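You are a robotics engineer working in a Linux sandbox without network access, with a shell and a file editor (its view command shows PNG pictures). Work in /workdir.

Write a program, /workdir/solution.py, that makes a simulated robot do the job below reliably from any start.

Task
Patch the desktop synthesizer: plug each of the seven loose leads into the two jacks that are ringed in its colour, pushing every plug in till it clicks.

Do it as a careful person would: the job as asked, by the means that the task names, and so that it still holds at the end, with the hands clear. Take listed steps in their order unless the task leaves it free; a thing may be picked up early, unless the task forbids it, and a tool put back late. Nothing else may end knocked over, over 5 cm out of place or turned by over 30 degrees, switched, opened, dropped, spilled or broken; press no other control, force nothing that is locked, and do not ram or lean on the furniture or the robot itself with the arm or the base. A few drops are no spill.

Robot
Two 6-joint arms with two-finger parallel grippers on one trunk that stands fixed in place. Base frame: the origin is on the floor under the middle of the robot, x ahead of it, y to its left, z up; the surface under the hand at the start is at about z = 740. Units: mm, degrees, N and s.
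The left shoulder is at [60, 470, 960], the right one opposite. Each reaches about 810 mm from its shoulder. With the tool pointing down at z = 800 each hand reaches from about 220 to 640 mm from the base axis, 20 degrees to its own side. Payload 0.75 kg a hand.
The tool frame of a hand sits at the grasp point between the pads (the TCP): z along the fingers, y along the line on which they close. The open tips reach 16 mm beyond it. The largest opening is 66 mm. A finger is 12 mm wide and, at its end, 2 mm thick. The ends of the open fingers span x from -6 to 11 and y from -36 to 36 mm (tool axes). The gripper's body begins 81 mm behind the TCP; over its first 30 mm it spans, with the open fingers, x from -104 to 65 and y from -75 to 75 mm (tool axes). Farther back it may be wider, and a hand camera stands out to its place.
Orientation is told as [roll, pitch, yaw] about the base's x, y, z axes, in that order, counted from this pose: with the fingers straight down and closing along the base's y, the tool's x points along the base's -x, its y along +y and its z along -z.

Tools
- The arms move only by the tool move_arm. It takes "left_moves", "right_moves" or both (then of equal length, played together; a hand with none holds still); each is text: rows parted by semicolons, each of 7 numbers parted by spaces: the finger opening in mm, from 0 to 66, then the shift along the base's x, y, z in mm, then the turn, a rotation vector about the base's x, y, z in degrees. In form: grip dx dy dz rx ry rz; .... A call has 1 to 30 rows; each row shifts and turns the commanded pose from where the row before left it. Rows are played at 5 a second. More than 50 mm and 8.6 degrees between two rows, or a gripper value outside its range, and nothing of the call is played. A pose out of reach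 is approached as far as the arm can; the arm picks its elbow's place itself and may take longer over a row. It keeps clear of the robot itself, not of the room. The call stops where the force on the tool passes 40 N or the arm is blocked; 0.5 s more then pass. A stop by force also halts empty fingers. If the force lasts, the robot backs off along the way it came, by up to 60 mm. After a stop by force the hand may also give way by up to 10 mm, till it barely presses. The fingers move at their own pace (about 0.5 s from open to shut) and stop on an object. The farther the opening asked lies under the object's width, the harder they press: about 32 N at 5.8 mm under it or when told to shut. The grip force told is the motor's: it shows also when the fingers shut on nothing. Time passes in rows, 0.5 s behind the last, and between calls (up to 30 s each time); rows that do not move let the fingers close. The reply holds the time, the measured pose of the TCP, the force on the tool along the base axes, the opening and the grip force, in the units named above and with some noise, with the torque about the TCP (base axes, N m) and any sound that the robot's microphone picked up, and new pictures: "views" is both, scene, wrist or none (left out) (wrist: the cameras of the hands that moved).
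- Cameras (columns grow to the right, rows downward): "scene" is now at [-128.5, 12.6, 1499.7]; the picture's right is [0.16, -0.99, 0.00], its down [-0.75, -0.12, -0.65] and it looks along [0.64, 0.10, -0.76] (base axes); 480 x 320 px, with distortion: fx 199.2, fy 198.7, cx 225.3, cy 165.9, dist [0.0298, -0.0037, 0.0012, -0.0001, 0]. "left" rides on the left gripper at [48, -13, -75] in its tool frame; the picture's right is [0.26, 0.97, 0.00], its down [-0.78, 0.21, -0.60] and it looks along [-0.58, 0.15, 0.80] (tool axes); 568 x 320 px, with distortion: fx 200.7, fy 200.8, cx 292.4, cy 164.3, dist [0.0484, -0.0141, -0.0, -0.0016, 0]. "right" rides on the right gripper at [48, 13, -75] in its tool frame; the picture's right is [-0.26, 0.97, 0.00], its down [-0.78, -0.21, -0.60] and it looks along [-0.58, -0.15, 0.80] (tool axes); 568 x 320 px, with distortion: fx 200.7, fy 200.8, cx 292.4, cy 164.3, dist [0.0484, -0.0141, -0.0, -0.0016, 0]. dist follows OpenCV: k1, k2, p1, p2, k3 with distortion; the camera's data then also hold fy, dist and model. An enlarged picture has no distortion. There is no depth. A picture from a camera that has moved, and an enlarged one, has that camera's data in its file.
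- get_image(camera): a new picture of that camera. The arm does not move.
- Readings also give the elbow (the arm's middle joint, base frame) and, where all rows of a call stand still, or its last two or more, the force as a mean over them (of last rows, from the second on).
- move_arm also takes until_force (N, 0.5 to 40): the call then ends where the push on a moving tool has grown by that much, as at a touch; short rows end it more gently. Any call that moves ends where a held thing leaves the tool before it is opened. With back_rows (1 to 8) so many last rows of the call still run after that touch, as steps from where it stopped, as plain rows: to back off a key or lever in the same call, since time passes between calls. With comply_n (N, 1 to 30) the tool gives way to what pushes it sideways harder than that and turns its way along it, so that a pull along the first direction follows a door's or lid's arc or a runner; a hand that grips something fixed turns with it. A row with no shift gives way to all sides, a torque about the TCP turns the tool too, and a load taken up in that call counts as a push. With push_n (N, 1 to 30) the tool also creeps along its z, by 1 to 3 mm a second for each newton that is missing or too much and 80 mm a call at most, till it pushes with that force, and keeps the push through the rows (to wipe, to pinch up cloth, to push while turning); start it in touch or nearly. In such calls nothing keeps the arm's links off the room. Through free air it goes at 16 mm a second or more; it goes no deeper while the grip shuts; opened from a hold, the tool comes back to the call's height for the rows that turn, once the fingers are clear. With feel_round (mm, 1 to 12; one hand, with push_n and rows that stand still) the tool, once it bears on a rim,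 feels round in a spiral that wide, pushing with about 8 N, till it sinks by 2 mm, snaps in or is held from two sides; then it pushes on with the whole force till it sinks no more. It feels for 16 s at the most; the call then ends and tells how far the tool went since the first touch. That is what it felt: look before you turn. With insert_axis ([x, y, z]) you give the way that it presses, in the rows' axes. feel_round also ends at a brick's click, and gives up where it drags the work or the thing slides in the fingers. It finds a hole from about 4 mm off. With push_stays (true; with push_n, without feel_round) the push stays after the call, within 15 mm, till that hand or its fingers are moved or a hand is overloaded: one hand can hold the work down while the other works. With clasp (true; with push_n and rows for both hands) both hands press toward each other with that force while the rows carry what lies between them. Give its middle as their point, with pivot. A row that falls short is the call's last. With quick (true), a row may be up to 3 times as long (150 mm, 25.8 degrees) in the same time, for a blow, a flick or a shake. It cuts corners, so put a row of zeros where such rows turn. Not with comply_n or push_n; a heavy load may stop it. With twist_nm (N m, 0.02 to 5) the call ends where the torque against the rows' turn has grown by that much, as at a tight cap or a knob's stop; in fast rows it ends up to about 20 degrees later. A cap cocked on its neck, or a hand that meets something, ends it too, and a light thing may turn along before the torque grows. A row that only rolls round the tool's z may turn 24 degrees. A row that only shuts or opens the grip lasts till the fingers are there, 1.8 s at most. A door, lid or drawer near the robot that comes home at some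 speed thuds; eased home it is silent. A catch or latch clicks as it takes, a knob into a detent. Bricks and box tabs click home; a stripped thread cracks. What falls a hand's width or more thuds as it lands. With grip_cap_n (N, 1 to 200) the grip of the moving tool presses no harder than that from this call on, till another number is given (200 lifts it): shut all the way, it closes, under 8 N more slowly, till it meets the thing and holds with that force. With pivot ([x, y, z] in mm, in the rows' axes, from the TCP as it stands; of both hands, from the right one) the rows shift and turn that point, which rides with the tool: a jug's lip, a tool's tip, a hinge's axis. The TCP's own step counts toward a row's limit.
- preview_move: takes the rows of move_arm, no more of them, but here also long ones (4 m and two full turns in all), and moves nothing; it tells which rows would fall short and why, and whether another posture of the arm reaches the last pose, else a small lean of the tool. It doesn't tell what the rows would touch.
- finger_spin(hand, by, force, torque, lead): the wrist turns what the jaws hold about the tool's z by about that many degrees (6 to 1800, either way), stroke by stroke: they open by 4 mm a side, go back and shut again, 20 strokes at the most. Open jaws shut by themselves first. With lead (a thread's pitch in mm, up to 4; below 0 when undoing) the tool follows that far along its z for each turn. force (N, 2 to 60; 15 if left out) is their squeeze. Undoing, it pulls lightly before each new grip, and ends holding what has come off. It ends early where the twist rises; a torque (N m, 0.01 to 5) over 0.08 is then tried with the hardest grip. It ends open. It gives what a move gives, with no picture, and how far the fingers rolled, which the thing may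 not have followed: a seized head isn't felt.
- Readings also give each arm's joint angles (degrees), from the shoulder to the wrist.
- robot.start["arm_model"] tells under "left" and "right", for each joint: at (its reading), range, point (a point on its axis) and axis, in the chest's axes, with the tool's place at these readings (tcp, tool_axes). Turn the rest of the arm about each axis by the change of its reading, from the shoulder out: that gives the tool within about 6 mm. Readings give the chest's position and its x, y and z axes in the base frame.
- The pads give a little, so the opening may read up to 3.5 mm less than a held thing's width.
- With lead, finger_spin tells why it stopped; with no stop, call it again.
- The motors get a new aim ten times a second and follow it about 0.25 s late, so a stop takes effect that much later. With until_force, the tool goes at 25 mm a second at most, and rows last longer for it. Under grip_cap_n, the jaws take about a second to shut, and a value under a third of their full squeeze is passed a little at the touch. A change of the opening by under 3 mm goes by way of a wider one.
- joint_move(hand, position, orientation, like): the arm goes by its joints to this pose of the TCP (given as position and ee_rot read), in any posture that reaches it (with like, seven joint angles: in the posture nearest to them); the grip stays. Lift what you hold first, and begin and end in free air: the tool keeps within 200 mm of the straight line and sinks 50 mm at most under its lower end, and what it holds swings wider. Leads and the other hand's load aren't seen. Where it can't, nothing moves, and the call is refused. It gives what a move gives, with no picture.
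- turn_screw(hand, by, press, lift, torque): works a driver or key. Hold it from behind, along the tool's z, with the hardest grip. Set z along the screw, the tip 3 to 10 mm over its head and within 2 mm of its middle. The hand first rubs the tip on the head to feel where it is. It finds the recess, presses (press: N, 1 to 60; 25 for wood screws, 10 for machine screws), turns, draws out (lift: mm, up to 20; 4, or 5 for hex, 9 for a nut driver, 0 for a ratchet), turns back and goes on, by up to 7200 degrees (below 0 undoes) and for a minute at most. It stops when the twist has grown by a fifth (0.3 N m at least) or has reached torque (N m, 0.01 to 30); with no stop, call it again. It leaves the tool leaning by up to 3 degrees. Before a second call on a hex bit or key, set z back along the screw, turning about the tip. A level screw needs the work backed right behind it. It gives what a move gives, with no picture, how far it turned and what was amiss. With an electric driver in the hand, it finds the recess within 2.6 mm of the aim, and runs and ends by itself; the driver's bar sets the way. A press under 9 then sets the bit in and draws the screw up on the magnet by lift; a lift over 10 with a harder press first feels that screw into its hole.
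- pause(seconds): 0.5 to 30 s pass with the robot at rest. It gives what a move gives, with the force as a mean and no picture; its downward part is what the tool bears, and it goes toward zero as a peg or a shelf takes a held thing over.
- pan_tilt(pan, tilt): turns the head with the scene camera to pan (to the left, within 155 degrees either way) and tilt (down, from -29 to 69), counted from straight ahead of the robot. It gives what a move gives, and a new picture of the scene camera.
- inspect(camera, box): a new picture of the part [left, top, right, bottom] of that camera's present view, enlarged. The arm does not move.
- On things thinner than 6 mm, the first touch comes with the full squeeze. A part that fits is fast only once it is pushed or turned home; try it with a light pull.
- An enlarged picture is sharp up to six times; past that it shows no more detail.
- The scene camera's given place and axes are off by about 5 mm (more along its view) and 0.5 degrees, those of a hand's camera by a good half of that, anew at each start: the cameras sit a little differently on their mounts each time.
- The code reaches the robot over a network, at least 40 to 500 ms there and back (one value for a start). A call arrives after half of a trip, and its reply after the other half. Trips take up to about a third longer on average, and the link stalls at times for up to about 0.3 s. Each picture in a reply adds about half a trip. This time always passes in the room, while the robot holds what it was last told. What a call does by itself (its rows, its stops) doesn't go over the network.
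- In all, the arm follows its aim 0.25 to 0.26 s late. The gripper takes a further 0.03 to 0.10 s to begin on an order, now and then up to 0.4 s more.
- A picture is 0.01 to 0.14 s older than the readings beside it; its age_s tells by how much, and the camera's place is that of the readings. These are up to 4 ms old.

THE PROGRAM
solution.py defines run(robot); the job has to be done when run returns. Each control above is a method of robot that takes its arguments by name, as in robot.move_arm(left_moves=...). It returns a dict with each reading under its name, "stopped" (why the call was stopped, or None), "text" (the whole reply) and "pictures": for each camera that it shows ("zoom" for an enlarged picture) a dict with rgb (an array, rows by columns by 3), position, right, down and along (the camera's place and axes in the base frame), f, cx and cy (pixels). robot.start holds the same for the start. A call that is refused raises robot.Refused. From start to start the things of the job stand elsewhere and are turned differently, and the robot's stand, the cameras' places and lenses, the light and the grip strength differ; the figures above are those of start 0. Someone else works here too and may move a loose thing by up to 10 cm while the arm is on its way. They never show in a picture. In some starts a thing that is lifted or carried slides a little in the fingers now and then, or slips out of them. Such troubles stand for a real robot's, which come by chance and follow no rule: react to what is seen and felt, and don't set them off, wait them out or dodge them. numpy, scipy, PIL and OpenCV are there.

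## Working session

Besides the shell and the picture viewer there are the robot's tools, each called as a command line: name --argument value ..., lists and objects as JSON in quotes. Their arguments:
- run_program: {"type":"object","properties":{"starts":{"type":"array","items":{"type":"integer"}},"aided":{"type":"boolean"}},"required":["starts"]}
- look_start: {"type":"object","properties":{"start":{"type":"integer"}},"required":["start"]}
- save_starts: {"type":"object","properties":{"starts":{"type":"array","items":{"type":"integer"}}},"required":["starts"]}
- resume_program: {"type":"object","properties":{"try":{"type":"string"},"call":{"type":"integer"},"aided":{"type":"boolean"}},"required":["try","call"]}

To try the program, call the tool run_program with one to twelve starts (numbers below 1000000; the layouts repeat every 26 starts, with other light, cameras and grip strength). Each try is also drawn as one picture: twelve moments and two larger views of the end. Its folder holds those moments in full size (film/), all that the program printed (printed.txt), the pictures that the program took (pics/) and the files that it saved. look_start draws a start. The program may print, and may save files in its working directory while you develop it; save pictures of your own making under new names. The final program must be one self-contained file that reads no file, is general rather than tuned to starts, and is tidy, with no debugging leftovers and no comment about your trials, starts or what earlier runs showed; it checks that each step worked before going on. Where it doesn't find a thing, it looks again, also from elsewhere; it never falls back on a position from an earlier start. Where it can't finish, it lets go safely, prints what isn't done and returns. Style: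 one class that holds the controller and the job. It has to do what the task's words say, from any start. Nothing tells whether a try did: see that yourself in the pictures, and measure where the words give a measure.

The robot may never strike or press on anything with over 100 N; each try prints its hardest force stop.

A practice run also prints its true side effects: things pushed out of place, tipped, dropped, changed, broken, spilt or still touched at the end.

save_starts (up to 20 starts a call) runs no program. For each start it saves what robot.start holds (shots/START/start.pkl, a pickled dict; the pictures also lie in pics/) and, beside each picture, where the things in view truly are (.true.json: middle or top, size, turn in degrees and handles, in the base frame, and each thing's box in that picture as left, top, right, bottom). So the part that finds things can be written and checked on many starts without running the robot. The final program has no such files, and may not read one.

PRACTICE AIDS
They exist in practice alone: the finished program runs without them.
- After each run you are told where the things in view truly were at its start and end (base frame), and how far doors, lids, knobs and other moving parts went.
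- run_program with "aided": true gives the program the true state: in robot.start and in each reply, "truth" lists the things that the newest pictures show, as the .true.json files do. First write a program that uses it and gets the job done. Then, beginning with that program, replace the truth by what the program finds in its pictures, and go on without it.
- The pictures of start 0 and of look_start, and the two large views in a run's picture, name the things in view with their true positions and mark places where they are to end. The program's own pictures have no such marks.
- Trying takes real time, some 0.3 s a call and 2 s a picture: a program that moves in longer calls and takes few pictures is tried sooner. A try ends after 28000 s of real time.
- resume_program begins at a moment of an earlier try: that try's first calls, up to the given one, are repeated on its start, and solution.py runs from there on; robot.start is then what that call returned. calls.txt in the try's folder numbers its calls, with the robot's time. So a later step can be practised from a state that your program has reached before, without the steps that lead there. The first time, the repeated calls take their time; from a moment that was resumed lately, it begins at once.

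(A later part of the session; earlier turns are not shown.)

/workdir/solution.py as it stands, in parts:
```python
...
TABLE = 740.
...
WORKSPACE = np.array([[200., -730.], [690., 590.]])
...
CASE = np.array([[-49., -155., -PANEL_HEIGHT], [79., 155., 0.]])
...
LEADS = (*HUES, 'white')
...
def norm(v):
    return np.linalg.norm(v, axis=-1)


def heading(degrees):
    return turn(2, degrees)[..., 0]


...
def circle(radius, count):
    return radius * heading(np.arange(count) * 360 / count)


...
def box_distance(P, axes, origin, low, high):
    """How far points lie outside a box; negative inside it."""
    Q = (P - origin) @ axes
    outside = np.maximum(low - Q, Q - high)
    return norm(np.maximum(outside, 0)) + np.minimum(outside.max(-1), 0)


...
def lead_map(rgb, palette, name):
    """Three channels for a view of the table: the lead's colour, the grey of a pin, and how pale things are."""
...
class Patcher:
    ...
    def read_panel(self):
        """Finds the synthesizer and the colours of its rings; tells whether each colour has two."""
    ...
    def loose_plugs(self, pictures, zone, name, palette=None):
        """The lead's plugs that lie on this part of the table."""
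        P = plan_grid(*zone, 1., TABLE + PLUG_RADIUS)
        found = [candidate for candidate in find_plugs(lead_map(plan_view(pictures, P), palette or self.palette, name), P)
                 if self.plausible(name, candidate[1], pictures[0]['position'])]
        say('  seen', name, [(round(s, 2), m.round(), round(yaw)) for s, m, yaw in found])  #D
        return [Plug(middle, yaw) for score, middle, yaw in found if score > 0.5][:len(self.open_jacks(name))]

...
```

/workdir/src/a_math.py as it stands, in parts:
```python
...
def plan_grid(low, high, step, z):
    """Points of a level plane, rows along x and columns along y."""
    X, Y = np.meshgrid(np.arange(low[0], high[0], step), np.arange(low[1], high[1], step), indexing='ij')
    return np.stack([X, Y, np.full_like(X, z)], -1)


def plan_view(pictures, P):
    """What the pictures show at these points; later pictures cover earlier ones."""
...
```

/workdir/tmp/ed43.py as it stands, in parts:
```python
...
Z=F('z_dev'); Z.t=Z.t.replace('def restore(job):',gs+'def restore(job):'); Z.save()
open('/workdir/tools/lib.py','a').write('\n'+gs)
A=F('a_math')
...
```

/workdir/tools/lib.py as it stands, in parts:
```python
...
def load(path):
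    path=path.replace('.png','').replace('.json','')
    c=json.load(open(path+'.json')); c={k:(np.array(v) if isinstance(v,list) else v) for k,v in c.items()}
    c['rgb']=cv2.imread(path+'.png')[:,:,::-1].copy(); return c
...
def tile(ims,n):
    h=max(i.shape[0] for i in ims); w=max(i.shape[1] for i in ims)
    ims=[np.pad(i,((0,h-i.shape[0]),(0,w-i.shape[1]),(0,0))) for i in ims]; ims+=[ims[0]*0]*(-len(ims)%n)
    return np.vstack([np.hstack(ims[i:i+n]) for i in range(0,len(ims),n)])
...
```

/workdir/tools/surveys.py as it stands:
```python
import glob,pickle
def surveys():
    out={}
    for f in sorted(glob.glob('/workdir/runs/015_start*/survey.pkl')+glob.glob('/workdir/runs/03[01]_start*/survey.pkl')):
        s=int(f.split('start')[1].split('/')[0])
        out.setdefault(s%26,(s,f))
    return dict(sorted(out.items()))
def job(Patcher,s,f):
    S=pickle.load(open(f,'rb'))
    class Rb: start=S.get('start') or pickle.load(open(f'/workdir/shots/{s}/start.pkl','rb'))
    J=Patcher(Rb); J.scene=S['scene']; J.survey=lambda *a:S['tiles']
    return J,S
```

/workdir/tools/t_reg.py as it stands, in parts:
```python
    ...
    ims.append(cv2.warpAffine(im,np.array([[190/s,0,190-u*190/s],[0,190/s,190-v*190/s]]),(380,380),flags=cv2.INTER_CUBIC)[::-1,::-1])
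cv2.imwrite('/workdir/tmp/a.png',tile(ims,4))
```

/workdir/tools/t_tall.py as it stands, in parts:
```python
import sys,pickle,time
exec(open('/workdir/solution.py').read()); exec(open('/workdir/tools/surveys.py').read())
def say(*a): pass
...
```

```bash
cd /workdir && cat > tools/t_cross.py <<'EOF'
exec(open('/workdir/tools/lib.py').read()); exec(open('/workdir/tools/surveys.py').read())
A,B=[],[]
for L,(s,f) in surveys().items():
    S=pickle.load(open(f,'rb'))
    for out,lo,hi in ((A,(200,130),(620,560)),(B,(200,-560),(620,-100))):
        im=plan_view(S['tiles'],plan_grid(lo,hi,1.5,745.))[::-1,::-1,::-1].astype(np.uint8).copy()
        cv2.putText(im,str(L),(3,18),0,0.7,(0,0,0),2); out.append(im)
cv2.imwrite('/workdir/tmp/a.png',tile(A,7)); cv2.imwrite('/workdir/tmp/b.png',tile(B,7))
EOF
python3 tools/t_cross.py
```

```text
(no output)
```

View /workdir/tmp/a.png

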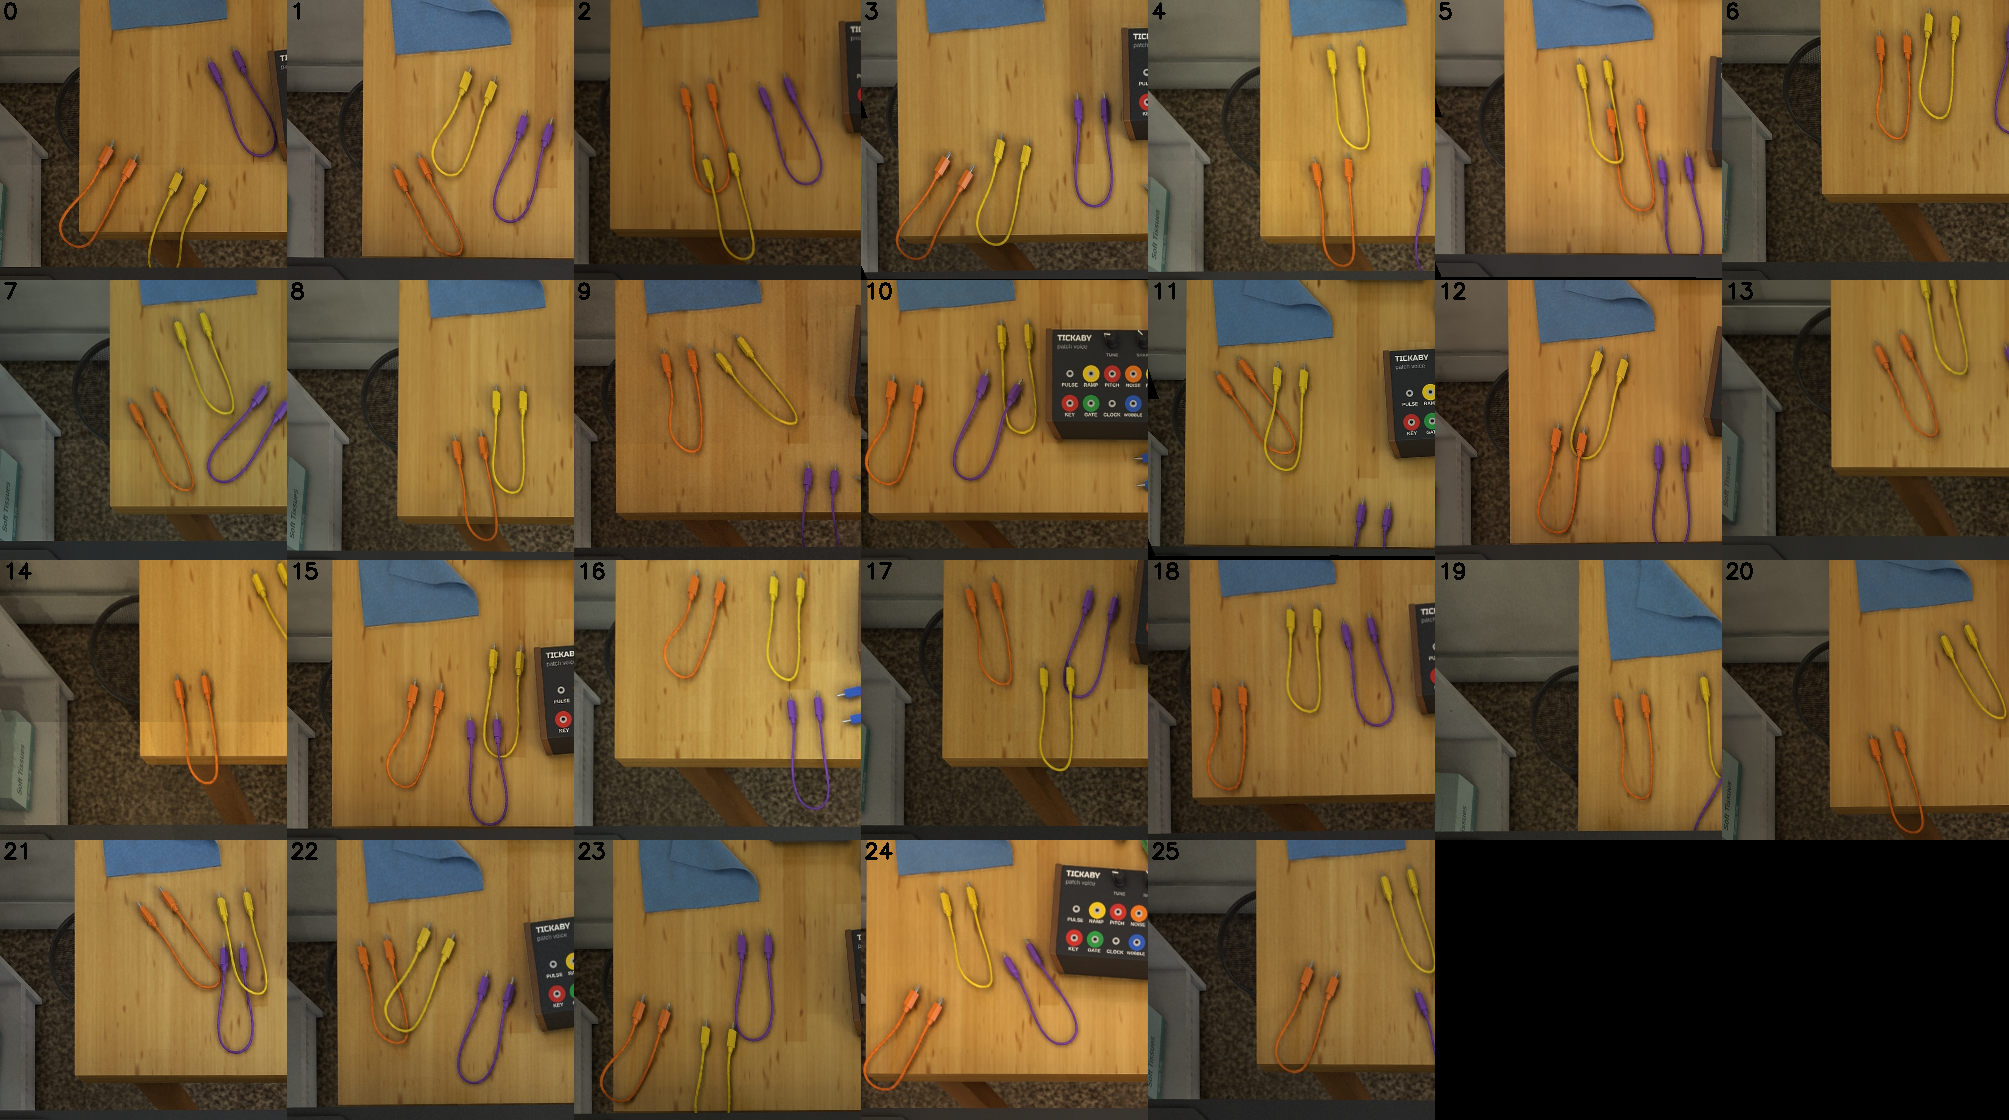

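View /workdir/tmp/b.png

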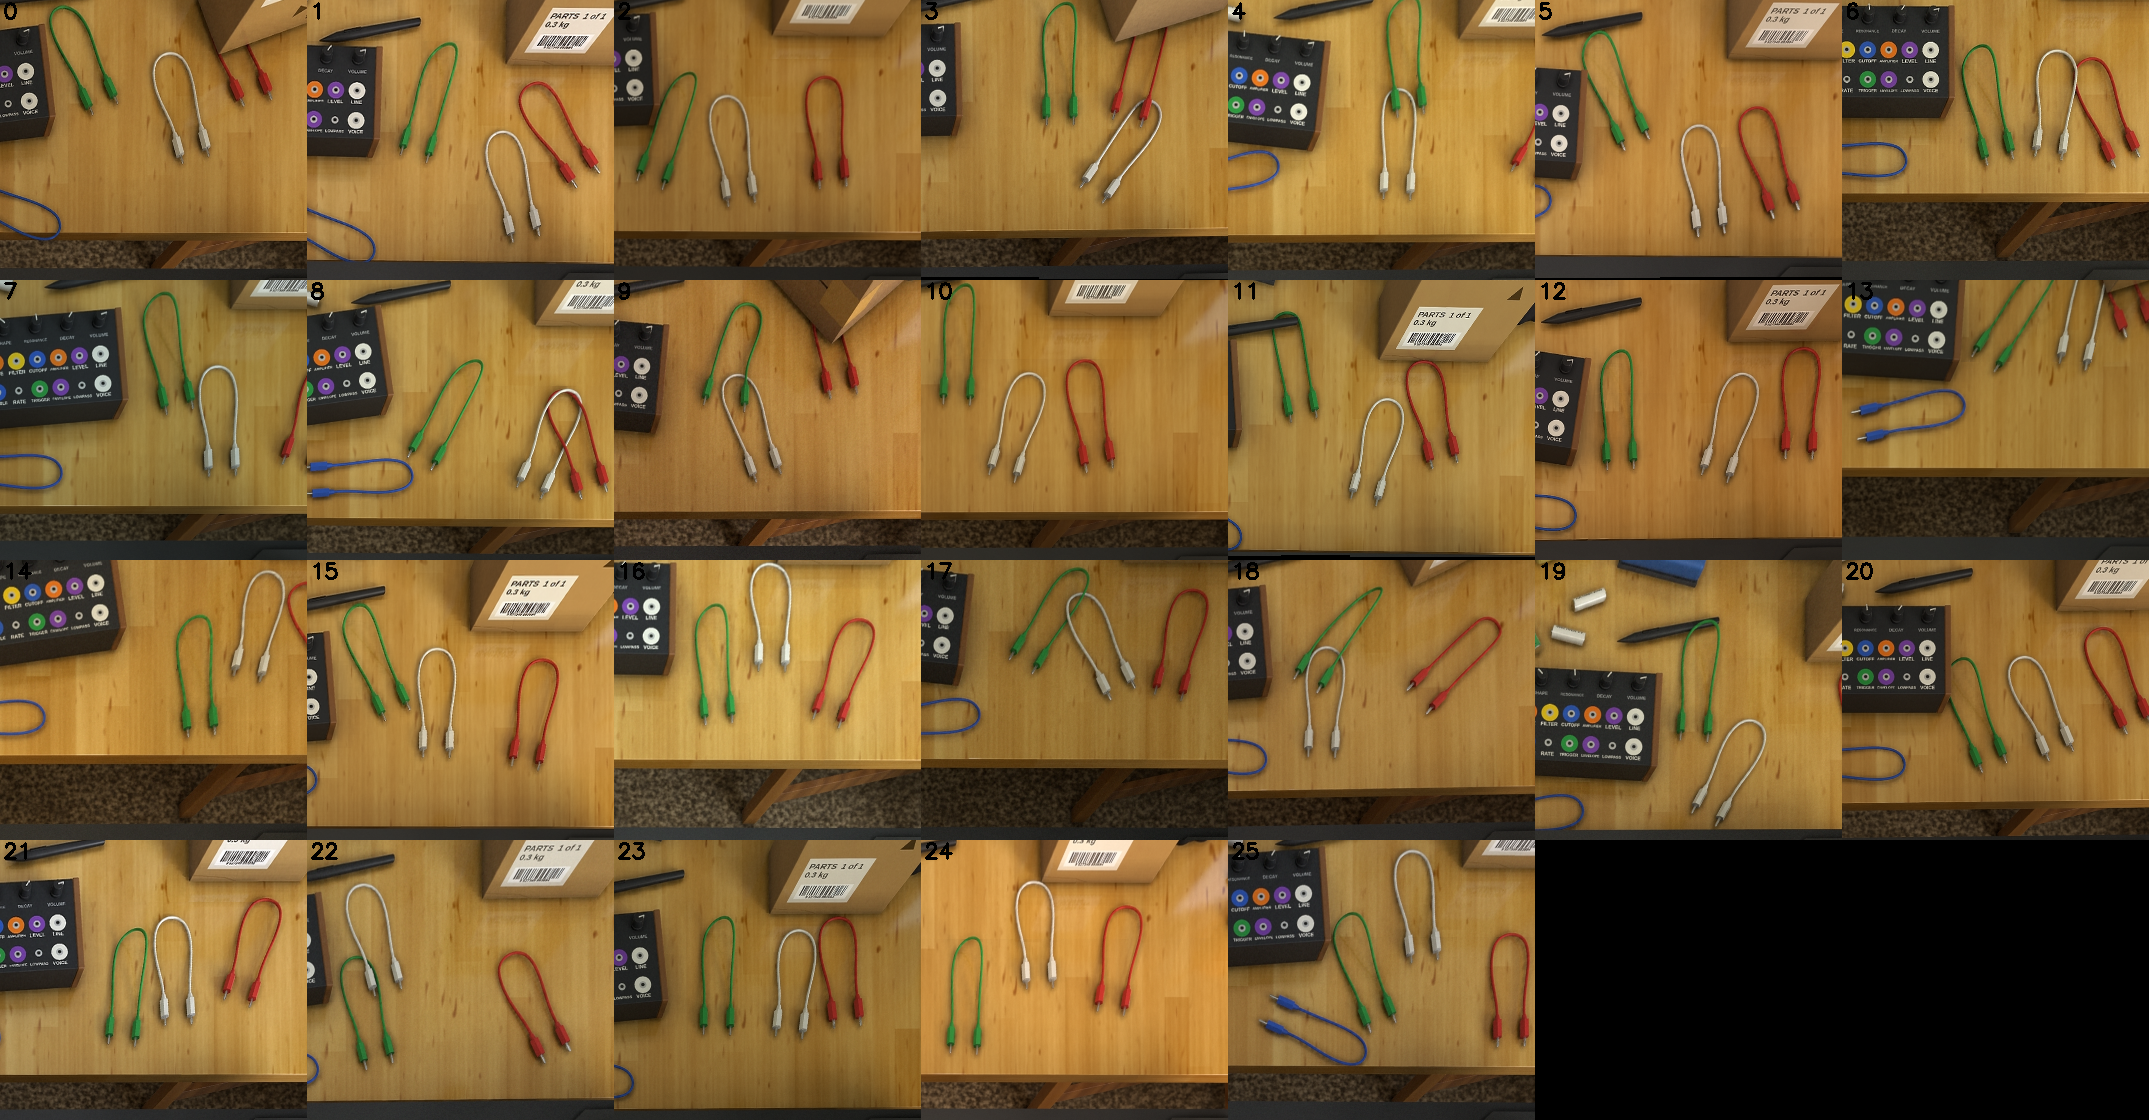

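```bash
cd /workdir && cat > tools/t_cross2.py <<'EOF'
exec(open('/workdir/solution.py').read()); exec(open('/workdir/tools/surveys.py').read())
def say(*a): pass
def bridges(colour):
    """Where a map shows a colour on two opposite sides."""
    shifts=np.round(np.vstack([circle(r,24)[:12,:2] for r in (5,7,9)])).astype(int)
    return np.max([np.minimum(np.roll(colour,s,(0,1)),np.roll(colour,-s,(0,1))) for s in shifts],0)
for L,(s,f) in surveys().items():
    J,S=job(Patcher,s,f); J.read_panel()
    view=plan_view(S['tiles'],plan_grid(*WORKSPACE,1.,TABLE+4))
    P=plan_grid(*WORKSPACE,1.,TABLE+4)
    found={n:J.loose_plugs(S['tiles'],WORKSPACE,n) for n in LEADS}
    maps={}
    for n in LEADS:
        m=lead_map(view,J.palette,n)[...,0]
        near=np.max([norm(P-(p.middle-80*heading(p.yaw)))<110 for p in found[n]],0)*(box_distance(P,*J.panel,CASE[0],CASE[1]+[50,0,0])>0)
        maps[n]=cv2.erode((m>0.5).astype(np.uint8)*near.astype(np.uint8),np.ones((2,2)))
    B={n:bridges(maps[n]) for n in LEADS}
    print(L,' '.join(f'{a}>{b}:{c}' for a in LEADS for b in LEADS if a!=b and (c:=int((maps[a]*B[b]).sum()))>0))
EOF
python3 tools/t_cross2.py
```

```text
0 
1 
2 yellow>orange:9
3 red>white:11
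4 green>white:25
5 orange>yellow:7 yellow>orange:5
6 
7 
8 red>white:34 white>red:5
9 green>white:12
10 purple>yellow:7
11 yellow>orange:9
12 orange>yellow:19
13 
14 
15 purple>yellow:6
16 
17 yellow>purple:1 green>white:11
18 green>white:20
19 purple>yellow:7
20 
21 yellow>purple:4 purple>orange:5
22 yellow>orange:17 white>green:6
23 
24 
25 
```

```bash
cd /workdir; ls; ls src tmp/src_v10; wc -l src/*.py; cat mk.py
```

```text
dev
exp
last.sh
mk.py
mk.sh
pics
runs
shots
solution.py
src
start0
tmp
tools
src:
a_math.py
b_kin.py
c_see.py
d_job.py
z_dev.py

tmp/src_v10:
a_math.py
b_kin.py
c_see.py
d_job.py
z_dev.py
  168 src/a_math.py
  166 src/b_kin.py
  330 src/c_see.py
  932 src/d_job.py
   65 src/z_dev.py
 1661 total
#!/usr/bin/env python3
"""mk.py [final] [limit=N] [peek=1] [resume=runs/xxx:call]"""
import sys,base64,re
a=dict(x.split('=') if '=' in x else (x,1) for x in sys.argv[1:])
src=''.join(open(f'/workdir/src/{f}.py').read() for f in ('a_math','b_kin','c_see','d_job'))
if 'final' in a:
    src=''.join(l for l in src.splitlines(True) if not l.rstrip().endswith('#D'))
else:
    res,base='',0
    if 'resume' in a:
        d,c=a['resume'].split(':'); base=int(c); res=base64.b64encode(open(f'{d}/state{base:04d}.pkl','rb').read()).decode()
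    src+=open('/workdir/src/z_dev.py').read()+f"FORCE={a.get('force','')!r}\nLIMIT={a.get('limit',7)}\nPEEK={a.get('peek',0)}\nREDO={a.get('redo',0)}\nBASE={base}\nRESUME={res!r}\n"
open('/workdir/solution.py','w').write(src); compile(src,'solution.py','exec')
```

```bash
cd /workdir; sed -n 1,440p src/d_job.py
```

```text
class Patcher:
    """Drives the two arms and plugs the leads into the synthesizer."""

    def __init__(self, robot):
        self.robot = robot
        self.state, self.poses, self.popped = {}, {}, False
        self.take(robot.start)
        self.scene, self.lens = None, robot.start['pictures']
        self.aim = dict(self.poses)
        self.side = {hand: np.zeros(6) for hand in HANDS}
        self.gap = dict.fromkeys(HANDS, 66.)
        self.eye, self.cast = {}, {}
        self.sightings = {hand: np.c_[0.02 * np.eye(3), np.zeros(3)] for hand in HANDS}
        for hand in HANDS:
            if hand not in self.lens: continue  #D
            picture, (p, R) = self.lens[hand], self.poses[hand]
            self.eye[hand] = R.T @ camera_axes(picture), (picture['position'] - p) @ R
        self.panel, self.rings, self.palette = None, {}, {}
        self.seated, self.first_seen = set(), {}
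        self.view, self.ground, self.edge = [], None, None
        self.socket, self.hole = None, None
        self.offset = {hand: np.zeros(3) for hand in HANDS}
        self.mishaps, self.unplugged, self.passes = [], 0, 0
        self.busy, self.held, self.facets, self.taken = None, None, None, None

    # Moving.

    def take(self, reply):
        self.state.update(reply)
        self.popped |= 'pop' in str(reply.get('heard'))
        for hand in HANDS:
            if hand + '_position' in reply:
                R = Rotation.from_euler('xyz', reply[hand + '_ee_rot'], degrees=True).as_matrix()
                self.poses[hand] = np.array(reply[hand + '_position'], float), R @ TOOL_DOWN
        return reply

    def call(self, tool, **arguments):
        return self.take(getattr(self.robot, tool)(**arguments))

    def joints(self, hand):
        return inverse(hand, *self.poses[hand])

    def neutral(self, hand):
        """The command under which the hand stays where it is without pushing."""
        q = self.joints(hand)
        return forward(hand, q + sag(q))

    def command(self, hand, poses, gap=None, touch=False):
        """Plays commanded poses as rows; a stop is a trouble unless a touch is expected."""
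        self.gap[hand] = self.gap[hand] if gap is None else gap
        rows = []
        for p, R in poses:
            shift, spin = p - self.aim[hand][0], rotvec(R @ self.aim[hand][1].T)
            count = int(max(norm(shift) / 49.9, norm(spin) / 8.55)) + 1
            rows += [' '.join(f'{value:.4f}' for value in (self.gap[hand], *shift / count, *spin / count))] * count
            self.aim[hand] = p, R
        for k in range(0, len(rows), 30):
            reply = self.call('move_arm', **{hand + '_moves': '; '.join(rows[k:k + 30])})
            if reply['stopped']:
                self.aim[hand] = self.neutral(hand)
                say('   STOP', reply['stopped'][:90])  #D
                if touch:
                    break
                raise Trouble(reply['stopped'])
        return reply

    def follow(self, hand, path, gap=None, speed=45., ease=1.67, trim=0., touch=False, tolerance=25.):
        """Follows a joint path, making up for the joints' sag and friction, and checks that the hand has got there."""
        poses, last = [], path[0]
        for q in paced(hand, path, speed, ease):
            moving = abs(q - last) > 0.03
            self.side[hand], last = np.where(moving, np.sign(q - last), self.side[hand]), np.where(moving, q, last)
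            poses.append(forward(hand, q + sag(q) + self.side[hand] * FRICTION + trim))
        reply = self.command(hand, poses, gap, touch)
        say('    miss', self.poses[hand][0] - forward(hand, path[-1])[0], self.joints(hand), self.state[hand + '_ft_force'])  #D
        if norm(self.poses[hand][0] - forward(hand, path[-1])[0]) > tolerance:
            say('TEXT', reply['text'][:300].replace('\n', ' | '))  #D
            self.aim[hand] = self.neutral(hand)
            raise Trouble('the hand is held back')

    def trim(self, hand):
        """By how much more than foreseen the joints trail their command; true while the hand is free."""
        q = self.joints(hand)
        return np.clip(wrap(inverse(hand, *self.aim[hand]) - q - sag(q) - self.side[hand] * FRICTION), -TRIM, TRIM)

    def line(self, hand, p, R=None, **options):
        """Moves the tool straight to a pose."""
        start, axes = self.poses[hand]
        t = np.linspace(0, 1, 25)[:, None]
        spin = np.zeros(3) if R is None else rotvec(R @ axes.T)
        path = inverse(hand, start + (p - start) * t, rotmat(spin * t) @ axes)
        self.follow(hand, np.unwrap(path, period=360, axis=0), **options)

    def press(self, hand, p, R, force, trim):
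        """Eases the tool to a pose while a force builds up at the held plug's tip."""
        q = inverse(hand, p, R)
        places, axes = forward(hand, q + np.vstack([np.zeros(6), 0.01 * np.eye(6)]))
        tips = places + axes @ (self.held[1] + TIP * self.held[0][:, 0])
        torques = np.degrees(tips[1:] - tips[0]) / 10 @ force
        self.side[hand] = np.where(abs(torques) > STIFFNESS * np.radians(FRICTION) / 2, np.sign(torques), self.side[hand])
        goal = q + sag(q) + self.side[hand] * FRICTION + trim + np.degrees(torques / STIFFNESS)
        path = np.linspace(inverse(hand, *self.aim[hand]), goal, 4)[1:]
        return self.command(hand, zip(*forward(hand, path)))

    def carry(self, hand, stations, **options):
        """Takes the held plug's middle through stations, each a point and the wrist's angles there."""
        knots = [np.r_[station] for station in [self.station(hand), *stations]]
        dense = np.vstack([np.linspace(a, b, 20) for a, b in zip(knots, knots[1:])])
        self.follow(hand, steer(hand, self.held[1], dense[:, :3], dense[:, 3:]), **options)
        self.check_hold(hand)

    def station(self, hand):
        """Where the held plug's middle is, and the wrist's angles."""
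        p, R = self.poses[hand]
        return p + R @ self.held[1], self.joints(hand)[3:]

    def swing(self, hand, p, R):
        """Goes by the joints to a pose in free air."""
        q = inverse(hand, p, R)
        try:
            reply = self.call('joint_move', hand=hand, position=p.tolist(), like=np.insert(q * JOINT_SIGNS[hand], 2, 0).tolist(),
                              orientation=Rotation.from_matrix(R @ TOOL_DOWN).as_euler('xyz', degrees=True).tolist())
        except self.robot.Refused:
            now, t = self.joints(hand), np.linspace(0, 1, 40)[:, None]
            start = self.poses[hand][0]
            say('REFUSED')  #D
            return self.follow(hand, steer(hand, np.zeros(3), start + (p - start) * t, now[3:] + (q - now)[3:] * t))
        self.aim[hand] = self.neutral(hand) if reply['stopped'] else (p, R)
        if reply['stopped']:
            raise Trouble(reply['stopped'])

    def come_over(self, hand, p, R):
        """Goes high above a pose, with the wrist set for it."""
        self.swing(hand, *forward(hand, steer(hand, np.zeros(3), np.r_[p[:2], 1000.], inverse(hand, p, R)[3:])))

    def park(self, hand):
        self.swing(hand, np.array([360., SHOULDER[hand][1], 1040.]), tool_axes(0., 10., 0.))

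    def grip(self, hand, gap):
        """Sets the fingers with the arm at ease; a stop by force halts them, so they get a second go."""
        for _ in range(2):
            if not self.command(hand, [self.neutral(hand)] * 2, gap, touch=True)['stopped']:
                break

    def withdraw(self):
        """The hand at work lets go, backs out along its fingers, rises and parks."""
        hand, self.held = self.busy, None
        if hand:
            if self.gap[hand] < 17:
                self.grip(hand, 17.)
            (p, R), wrist = self.poses[hand], self.joints(hand)[3:]
            if p[2] < 890:
                back = outward(hand, p + unit(UP - R[:, 2]) * 60, 290)
                path = np.vstack([np.linspace(p, back, 10), np.linspace(back, outward(hand, np.r_[back[:2], 980.], 340), 10)])
                self.follow(hand, steer(hand, np.zeros(3), path, np.tile(wrist, (20, 1))), speed=35.)
            self.park(hand)
        self.busy = None

    # Seeing.

    def enlarge(self, camera, corner, size):
        box = np.r_[corner, corner + size].astype(int).tolist()
        return dict(self.robot.inspect(camera=camera, box=box)['pictures']['zoom'])

    def zoom(self, hand, points):
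        """An enlarged picture of these points from a hand's camera."""
        (p, R), (axes, eye) = self.poses[hand], self.eye[hand]
        lens = self.lens[hand]
        size, uv = np.array(lens['rgb'].shape[1::-1]), pixels(lens, ((points - p) @ R - eye) @ axes)
        half = size * np.clip((np.ptp(uv, axis=0) / size).max(), 0.2, 0.98) / 2
        picture = self.enlarge(hand, np.clip((uv.min(0) + uv.max(0)) / 2, half, size - half) - half, 2 * half)
        R = camera_axes(picture) @ axes.T
        self.poses[hand] = picture['position'] - R @ eye, R
        return picture

    def mount(self, hand):
        """How far the hand's camera sits from its given place, in tool axes."""
        return np.linalg.solve(self.sightings[hand][:, :3], self.sightings[hand][:, 3])

    def sight_fingers(self, hand, picture):
        """Learns about the camera's mount from where the open fingertips show."""
        p, R = self.poses[hand]
        for finger in finger_points(self.gap[hand]):
            ray = sight_finger(picture, p + finger[:12] @ R.T)
            if ray is not None:
                across = np.eye(3) - np.outer(ray @ R, ray @ R)
                self.sightings[hand] += np.c_[across, across @ (finger[2] - (picture['position'] - p) @ R)]

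    def placed(self, hand, picture):
        return {**picture, 'position': picture['position'] + self.poses[hand][1] @ self.mount(hand)}

    def fingers(self, hand, sections):
        """Corners of the fingers' outer sections, the finger on the camera's side first."""
        p, R = self.poses[hand]
        points = finger_points(self.state[hand + '_finger_gap'])[:, :4 * sections]
        return p + points[::-1 if self.eye[hand][1][1] > 0 else 1] @ R.T

    def colours(self, hand):
        return {name: colour * self.cast[hand] for name, colour in self.palette.items()}

    def survey(self, low, high, z=TABLE):
        """Enlarged pictures from the head that cover a part of the table, or of a plane above it."""
        uv = project(self.scene, np.array([[x, y, z] for x in (low[0], high[0]) for y in (low[1], high[1])]))
        size, tile = np.array(self.scene['rgb'].shape[1::-1]), np.array([96, 64])
        first, last = np.clip(uv.min(0), 0, size - tile), np.clip(uv.max(0) - tile, 0, size - tile)
        counts = np.ceil(np.maximum(last - first, 0) / (tile - 3)).astype(int) + 1
        corners = itertools.product(*(np.linspace(a, b, n) if n > 1 else [(a + b) / 2] for a, b, n in zip(first, last, counts)))
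        return [self.enlarge('scene', corner, tile) for corner in corners]

    def jack(self, index, panel=None):
        axes, origin = panel or self.panel
        return origin + JACKS[index] @ axes.T

    def front_zone(self):
        return np.maximum(self.panel[1][:2] - [260, 380], WORKSPACE[0]), self.panel[1][:2] + [90, 380]

    def read_panel(self):
        """Finds the synthesizer and the colours of its rings; tells whether each colour has two."""
        self.panel = find_grid([self.scene])
        self.panel = find_grid(pictures := self.survey(*self.front_zone()))
        colours = np.median(plan_view(pictures, self.jack(slice(None))[:, None] + circle(8.5, 24)), 1)
        hues, saturations, values = hsv(colours / np.maximum(colours[colours.min(1).argmax()], 1))
        self.rings = {jack: 'white' if saturations[jack] < 0.25 else min(HUES, key=lambda name: abs(wrap(hues[jack] - HUES[name])))
                      for jack in range(len(JACKS)) if values[jack] > 0.4}
        self.palette = {name: colours[self.jacks_of(name)].mean(0) for name in set(self.rings.values())}
        x, y = self.panel[1][:2]
        self.palette['table'] = np.median(plan_view(pictures, plan_grid((x - 125, y - 300), (x - 75, y + 300), 4., TABLE)), (0, 1))
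        for hand in HANDS:
            self.cast[hand] = table_colour(self.lens[hand]['rgb'], self.palette['table']) / self.palette['table']
        say('panel', self.panel[1], bearing(self.panel[0][:, 0]), self.rings)  #D
        return all(len(self.jacks_of(name)) == 2 for name in LEADS)

    def track_panel(self):
        """Renews the synthesizer's pose, as it slides easily, and once a plug has been heard to pop out, looks for empty
        jacks. Gives pictures of it and of the table in front."""
        for reach in (5., 45.):
            low, high = self.front_zone()
            pictures, pivot = self.survey(low, high + [2 * reach, 0]), self.panel[1]
            picture, spread = overhead(pictures, pivot, 150 + 2.5 * reach), np.array([reach, reach, 0.01, 0.01, 0.01, reach / 4])
            panel, count = locate_panel(picture, self.palette, self.rings, self.panel, pivot, spread)
            say('  track', panel[1] - pivot, rotvec(panel[0] @ self.panel[0].T), count)  #D
            if count > 120:
                self.panel = panel
                say('  EMPTY', [jack for jack in self.seated if hole_shows(pictures, self.jack(jack))])  #D
                self.seated = {jack for jack in self.seated if not (self.popped and hole_shows(pictures, self.jack(jack)))}
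                break
        return pictures

    def extent(self, side):
        """How far out the synthesizer's jacks stand, or the plugs on this side of them lay."""
        x, y, _ = self.panel[1]
        return max([x] + [middle[0] for middle in self.first_seen.values() if (middle[1] - y) * side > 0])

    def read_ground(self, pictures, name):
        """Maps where these pictures show the table bare before and beside the synthesizer, where they would without this lead,
        and where they show the lead; and finds the table's near edge."""
        P = plan_grid(*WORKSPACE, 2., TABLE + 4)
        view = plan_view(pictures, P)
        wood = table_colour(view, self.palette['table'])
        likeness = np.degrees(np.arccos(np.clip(unit(view) @ unit(wood), -1, 1)))
        bare = ramp(likeness, 6, 4) * ramp(norm(view) / norm(wood), 0.55, 0.7)
        own = (lead_map(view, self.palette, name)[..., 0] > 0.2).astype(np.uint8)
        own = cv2.dilate(cv2.morphologyEx(own, cv2.MORPH_TOPHAT, np.ones((9, 9))), np.ones((5, 5)))
        u, v, _ = np.moveaxis((P - self.panel[1]) @ self.panel[0], -1, 0)
        usable = (u < CASE[0, 0]) | (abs(v) > CASE[1, 1]) & (P[..., 0] < np.where(v > 0, self.extent(1), self.extent(-1)) + 55)
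        self.edge = P[np.argmax(bare[:, abs(P[0, :, 1] - self.panel[1][1]) < 300].mean(1) > 0.5), 0, 0]
        self.view, self.ground = pictures, np.dstack([bare * usable, np.maximum(bare, own) * usable, own]).astype(np.float32)

    def jacks_of(self, name):
        return [jack for jack, ring in self.rings.items() if ring == name]

    def open_jacks(self, name):
        return [jack for jack in self.jacks_of(name) if jack not in self.seated]

    def plausible(self, name, middle, eye):
        """Whether a loose plug of this lead can lie here: not behind the synthesizer's outline, and within its cable's reach."""
        axes, origin = self.panel
        u, v, _ = (middle + (eye - middle) * (origin[2] - middle[2]) / (eye[2] - middle[2]) - origin) @ axes
        return not (-49 < u < 100 and abs(v) < 150) and all(
            norm(middle - self.jack(jack)) < 350 for jack in self.seated.intersection(self.jacks_of(name)))

    def loose_plugs(self, pictures, zone, name, palette=None):
        """The lead's plugs that lie on this part of the table."""
        P = plan_grid(*zone, 1., TABLE + PLUG_RADIUS)
        found = [candidate for candidate in find_plugs(lead_map(plan_view(pictures, P), palette or self.palette, name), P)
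                 if self.plausible(name, candidate[1], pictures[0]['position'])]
        say('  seen', name, [(round(s, 2), m.round(), round(yaw)) for s, m, yaw in found])  #D
        return [Plug(middle, yaw) for score, middle, yaw in found if score > 0.5][:len(self.open_jacks(name))]

    def scan(self, name):
        """Looks for a lead's plugs with the hands' cameras, from several places above the table."""
        for hand, (x, y) in itertools.product(HANDS, ((280., 220.), (430., 330.))):
            self.busy = hand
            self.swing(hand, np.array([x, np.copysign(y, SHOULDER[hand][1]), 950.]), TOOL_DOWN)
            self.grip(hand, 66.)
            size = np.array(self.lens[hand]['rgb'].shape[1::-1]) // 2
            pictures = [self.placed(hand, self.enlarge(hand, size * corner, size)) for corner in np.ndindex(2, 2)]
            draw_plan(pictures, *WORKSPACE)  #D
            self.withdraw()
            if plugs := self.loose_plugs(pictures, WORKSPACE, name, self.colours(hand)):
                return [Plug(plug.middle - self.offset[hand], plug.yaw) for plug in plugs]

    def find_lead(self, name, doubt):
        """The lead's loose plugs: looked for round the synthesizer and where they lay at first, then on the whole table,
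        then, and also in doubt, from elsewhere."""
        pictures, zone = self.track_panel(), self.front_zone()
        draw_plan(pictures, *zone)  #D
        if name in self.first_seen and len(self.open_jacks(name)) == 2:
            pictures += self.survey(*np.clip(self.first_seen[name][:2] + [[-95, -150], [95, 150]], *WORKSPACE))
            zone = WORKSPACE
        plugs = self.loose_plugs(pictures, zone, name)
        if len(plugs) < len(self.open_jacks(name)):
            pictures = self.survey(*WORKSPACE)
            plugs = self.loose_plugs(pictures, WORKSPACE, name)
        self.read_ground(pictures, name)
        return self.scan(name) or plugs if doubt or not plugs else plugs

    def newly_shown(self, name, pictures, P):
        """Where these pictures show the lead's colour in a level plane, and those before this step did not."""
        now, before = (lead_map(plan_view(view, P), self.palette, name)[..., 0] for view in (pictures, self.view))
        return now * (1 - cv2.dilate(before, np.ones((7, 7))))

    def spot_mate(self, name, point):
        """Where the plug that hangs from the held one shows, level with the point where it is expected."""
        P = plan_grid(point - 125, point + 125, 1., point[2])
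        new = self.newly_shown(name, self.survey(point - 60, point + 60, point[2]), P)
        thick = (cv2.GaussianBlur(new, (0, 0), 3) - cv2.GaussianBlur(new, (0, 0), 12)) * np.exp(-(norm(P - point) / 250) ** 2)
        say('   MATE', P[least(-thick)] - point, thick.max())  #D
        return P[least(-thick)] if thick.max() > 0.4 else point

    def overhangs(self, name, ends):
        """Whether the lead, laid out between these ends, reaches the table's edge, over which it would slide when let go."""
        low, high = (self.edge - 25, min(ends[:, 1]) - 20), (self.edge + 60, max(ends[:, 1]) + 20)
        P = plan_grid(low, high, 1., TABLE + 4)
        pictures = self.survey(low, high)
        new = cv2.erode(self.newly_shown(name, pictures, P), np.ones((2, 2))) > 0.6
        say('   EDGE', self.edge, new[P[..., 0] < self.edge + 14].sum(), new.sum())  #D
        cv2.imwrite(f"m{DEV['calls']:04d}.jpg", np.vstack([plan_view(pictures, P), 255 * np.dstack([new] * 3)])[::-1, ::-1, ::-1].astype(np.uint8))  #D
        return new[P[..., 0] < self.edge + 14].sum() > 15

    def spot_plug(self, hand, name, plug, grasp, reach):
        """The lying plug as the hand's camera sees it, within reach of where it is expected, and the grasp that takes it
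        with the least turn of the hand."""
        (p, R), facing = self.poses[hand], plug.yaw + grasp[3]
        picture = self.zoom(hand, np.vstack([plug.middle + circle(reach + 32, 8), p + finger_points(self.gap[hand] + 28)[:, 2] @ R.T]))
        note('spot', picture=picture, hand=hand, name=name, plug=tuple(plug), reach=reach, pose=(p, R), gap=self.gap[hand], mount=self.mount(hand), palette=self.colours(hand))  #D
        self.sight_fingers(hand, picture)
        picture = self.placed(hand, picture)
        self.cast[hand] = table_colour(picture['rgb'], self.colours(hand)['table']) / self.palette['table']
        maps = lead_map(picture['rgb'], self.colours(hand), name)
        if reach > 10:
            P = plan_grid(plug.middle - reach - 45, plug.middle + reach + 45, 1., plug.middle[2])
            found = [Plug(middle, yaw) for _, middle, yaw in find_plugs(sample(maps, project(picture, P)), P)
                     if norm(middle - plug.middle) < reach and abs(wrap(yaw - plug.yaw)) < 30]
            if not found:
                draw(picture, plug.middle, lying(plug.yaw))  #D
                raise Trouble('the plug is not where it was seen')
            plug = min(found, key=lambda other: norm(other.middle - plug.middle))
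        shown = finger_mask(picture, self.fingers(hand, 4))
        axes, middle, agreement = fit_plug(picture, maps[..., 0], shown, lying(plug.yaw), plug.middle, (6, 6, 8, 12, 5))
        say('   spot', middle, bearing(axes[:, 0]), 'pitch', -np.degrees(axes[2, 0]), 'agree', agreement, 'mount', self.mount(hand))  #D
        draw(picture, middle, axes)  #D
        if reach <= 10:
            count, facets, exact = match_plug(picture, maps[..., 2], shown, lying(bearing(axes[:, 0])), middle, 12)
            say('   exact', (exact - middle) @ axes, 'pitch', -np.degrees(facets[2, 0]), 'count', round(count))  #D
            if count > 30:
                axes, middle = facets, exact
            elif agreement < 0.45:
                raise Trouble('the plug does not show clearly')
        elif agreement < 0.35:
            axes, middle = lying(plug.yaw), plug.middle
        yaw, skew = bearing(axes[:, 0]), max(abs(grasp[3]), 8)
        return Plug(middle, yaw), np.r_[grasp[:3], np.clip(wrap(facing - yaw), -skew, skew)]

    def spot_held(self, hand, name, picture):
        """Measures where the plug sits between the fingers; an earlier measure stands unless the picture shows a slip."""
        p, R = self.poses[hand]
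        axes, middle = R @ self.held[0], p + R @ self.held[1]
        maps, shown = lead_map(picture['rgb'], self.colours(hand), name), finger_mask(picture, self.fingers(hand, 3)[:1])
        note('held', picture=picture, hand=hand, name=name, pose=(p, R), held=self.held, facets=self.facets, gap=self.state[hand + '_finger_gap'], palettes=[self.colours(hand)])  #D
        pale, pitch, needed = maps[..., 2], 12, 36
        if self.facets is not None:
            pale, pitch = 0 * pale, 4
            needed = max(needed, 14 + gauge_plug(picture, pale, shown, R @ self.facets, middle, (0.4, 0.2, 0.2, 0.5, 0.5, 4))[0])
        _, rough, _ = fit_plug(picture, maps[..., 0], shown, axes, middle, (5, 2, 2, 5, 2))
        count, facets, found = match_plug(picture, pale, shown, axes, rough, pitch)
        shift = (found - middle) @ axes
        slip = norm(np.cross(unit(middle - picture['position']), found - middle + FRONT * (facets - axes)[:, 0]))
        say('   held', shift, 'pitch', -np.degrees(facets[:, 0] @ axes[:, 2]), 'count', round(count), 'needed', round(needed), 'angle', np.degrees(np.arccos(facets[:, 0] @ R[:, 2])), 'slip', slip, 'SLIP' * int(count > needed and self.facets is not None and slip > 2))  #D
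        if count > needed and (self.facets is None or slip > 2) and (abs(shift + 1.5 * UP) < [12, 4, 7.5]).all():
            up = unit(np.cross(facets[:, 0], axes[:, 1]))
            self.held = R.T @ np.c_[facets[:, 0], np.cross(up, facets[:, 0]), up], (found - p) @ R
            self.facets = R.T @ facets
        if self.facets is not None:  #D
            draw_edges(picture, p + R @ self.held[1], R @ self.facets)  #D

    def spot_panel(self, hand, jack, panel, spread):
        """The panel's pose as the hand's camera sees it, and the picture, which also shows what is over the jack."""
        pivot = self.jack(jack, panel)
        picture = self.zoom(hand, np.vstack([pivot + circle(45 + 2.5 * spread[0], 8), pivot + UP * (62 + spread[0])]))
        picture = self.placed(hand, picture)
        note('panel', picture=picture, hand=hand, jack=jack, panel=panel, spread=spread, palette=self.colours(hand), seated=set(self.seated), rings=self.rings)  #D
        panel, count = locate_panel(picture, self.colours(hand), self.rings, panel, pivot, np.repeat(spread, 3))
        say('   panel', hand, self.jack(jack, panel) - pivot, rotvec(panel[0] @ self.panel[0].T), 'count', count)  #D
        draw_rings(picture, panel)  #D
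        if count < 40:
            raise Trouble('the rings do not show clearly')
        return panel, picture

    # Planning.

    def obstacles(self, seated, reach=0.):
        """Boxes to keep clear of, with the plugs in these jacks. Beside the synthesizer, what stands farther out than it,
        than the plugs lay and than this reach is taken to be tall."""
        y = self.panel[1][1]
        boxes = [(*self.panel, *CASE), (*self.panel, (52, -140, 0), (72, 140, 20)),
                 (np.eye(3), 0, (-500, -900, 0), (STAND_FRONT, 900, STAND_TOP))]
        boxes += [(np.eye(3), 0, (max(self.extent(side) + 20, reach), y + side - 350, 0), (1200, y + side + 350, TABLE + 190))
                  for side in (-570, 570)]
        return boxes + [(*self.panel, JACKS[jack] - [5, 5, 0], JACKS[jack] + [5, 5, FRONT - TAIL - 2]) for jack in seated]

    def costs(self, hand, p, R, gap, boxes):
        """Costs of tool poses; those near an earlier mishap cost more, so that a failed step is tried another way."""
        costs = strain(inverse(hand, p + self.offset[hand], R))
        reached = np.isfinite(costs)
        costs[reached] += crowding(p[reached], R[reached], gap, boxes)
        return costs + sum(1.5 * np.exp(-(norm(p - place) / 100) ** 2 - ((R - axes) ** 2).sum((-1, -2)) / 0.4)
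                           for place, axes in self.mishaps)

    def grasp_costs(self, hand, plug, grasps, boxes):
        lean, skew = abs(grasps[..., 2]), abs(grasps[..., 3])
        return self.costs(hand, *grasp_pose(plug, grasps), 24., boxes) + lean * (12 + skew) / 720 + (skew / 30) ** 2

    def pick_costs(self, hand, plug):
        """Costs of taking a plug with each grasp; the hand's camera should look down on it, and the table beside it be bare."""
        R = tool_axes(0., GRASPS[..., 0], GRASPS[..., 1], GRASPS[..., 2])
        sight = (R @ unit(grip_point(R) - self.eye[hand][1])[..., None])[..., 0]
        beside = plug.middle + patch(range(-20, 16, 3), (-15, -12, 12, 15)) @ turn(2, plug.yaw).T
```

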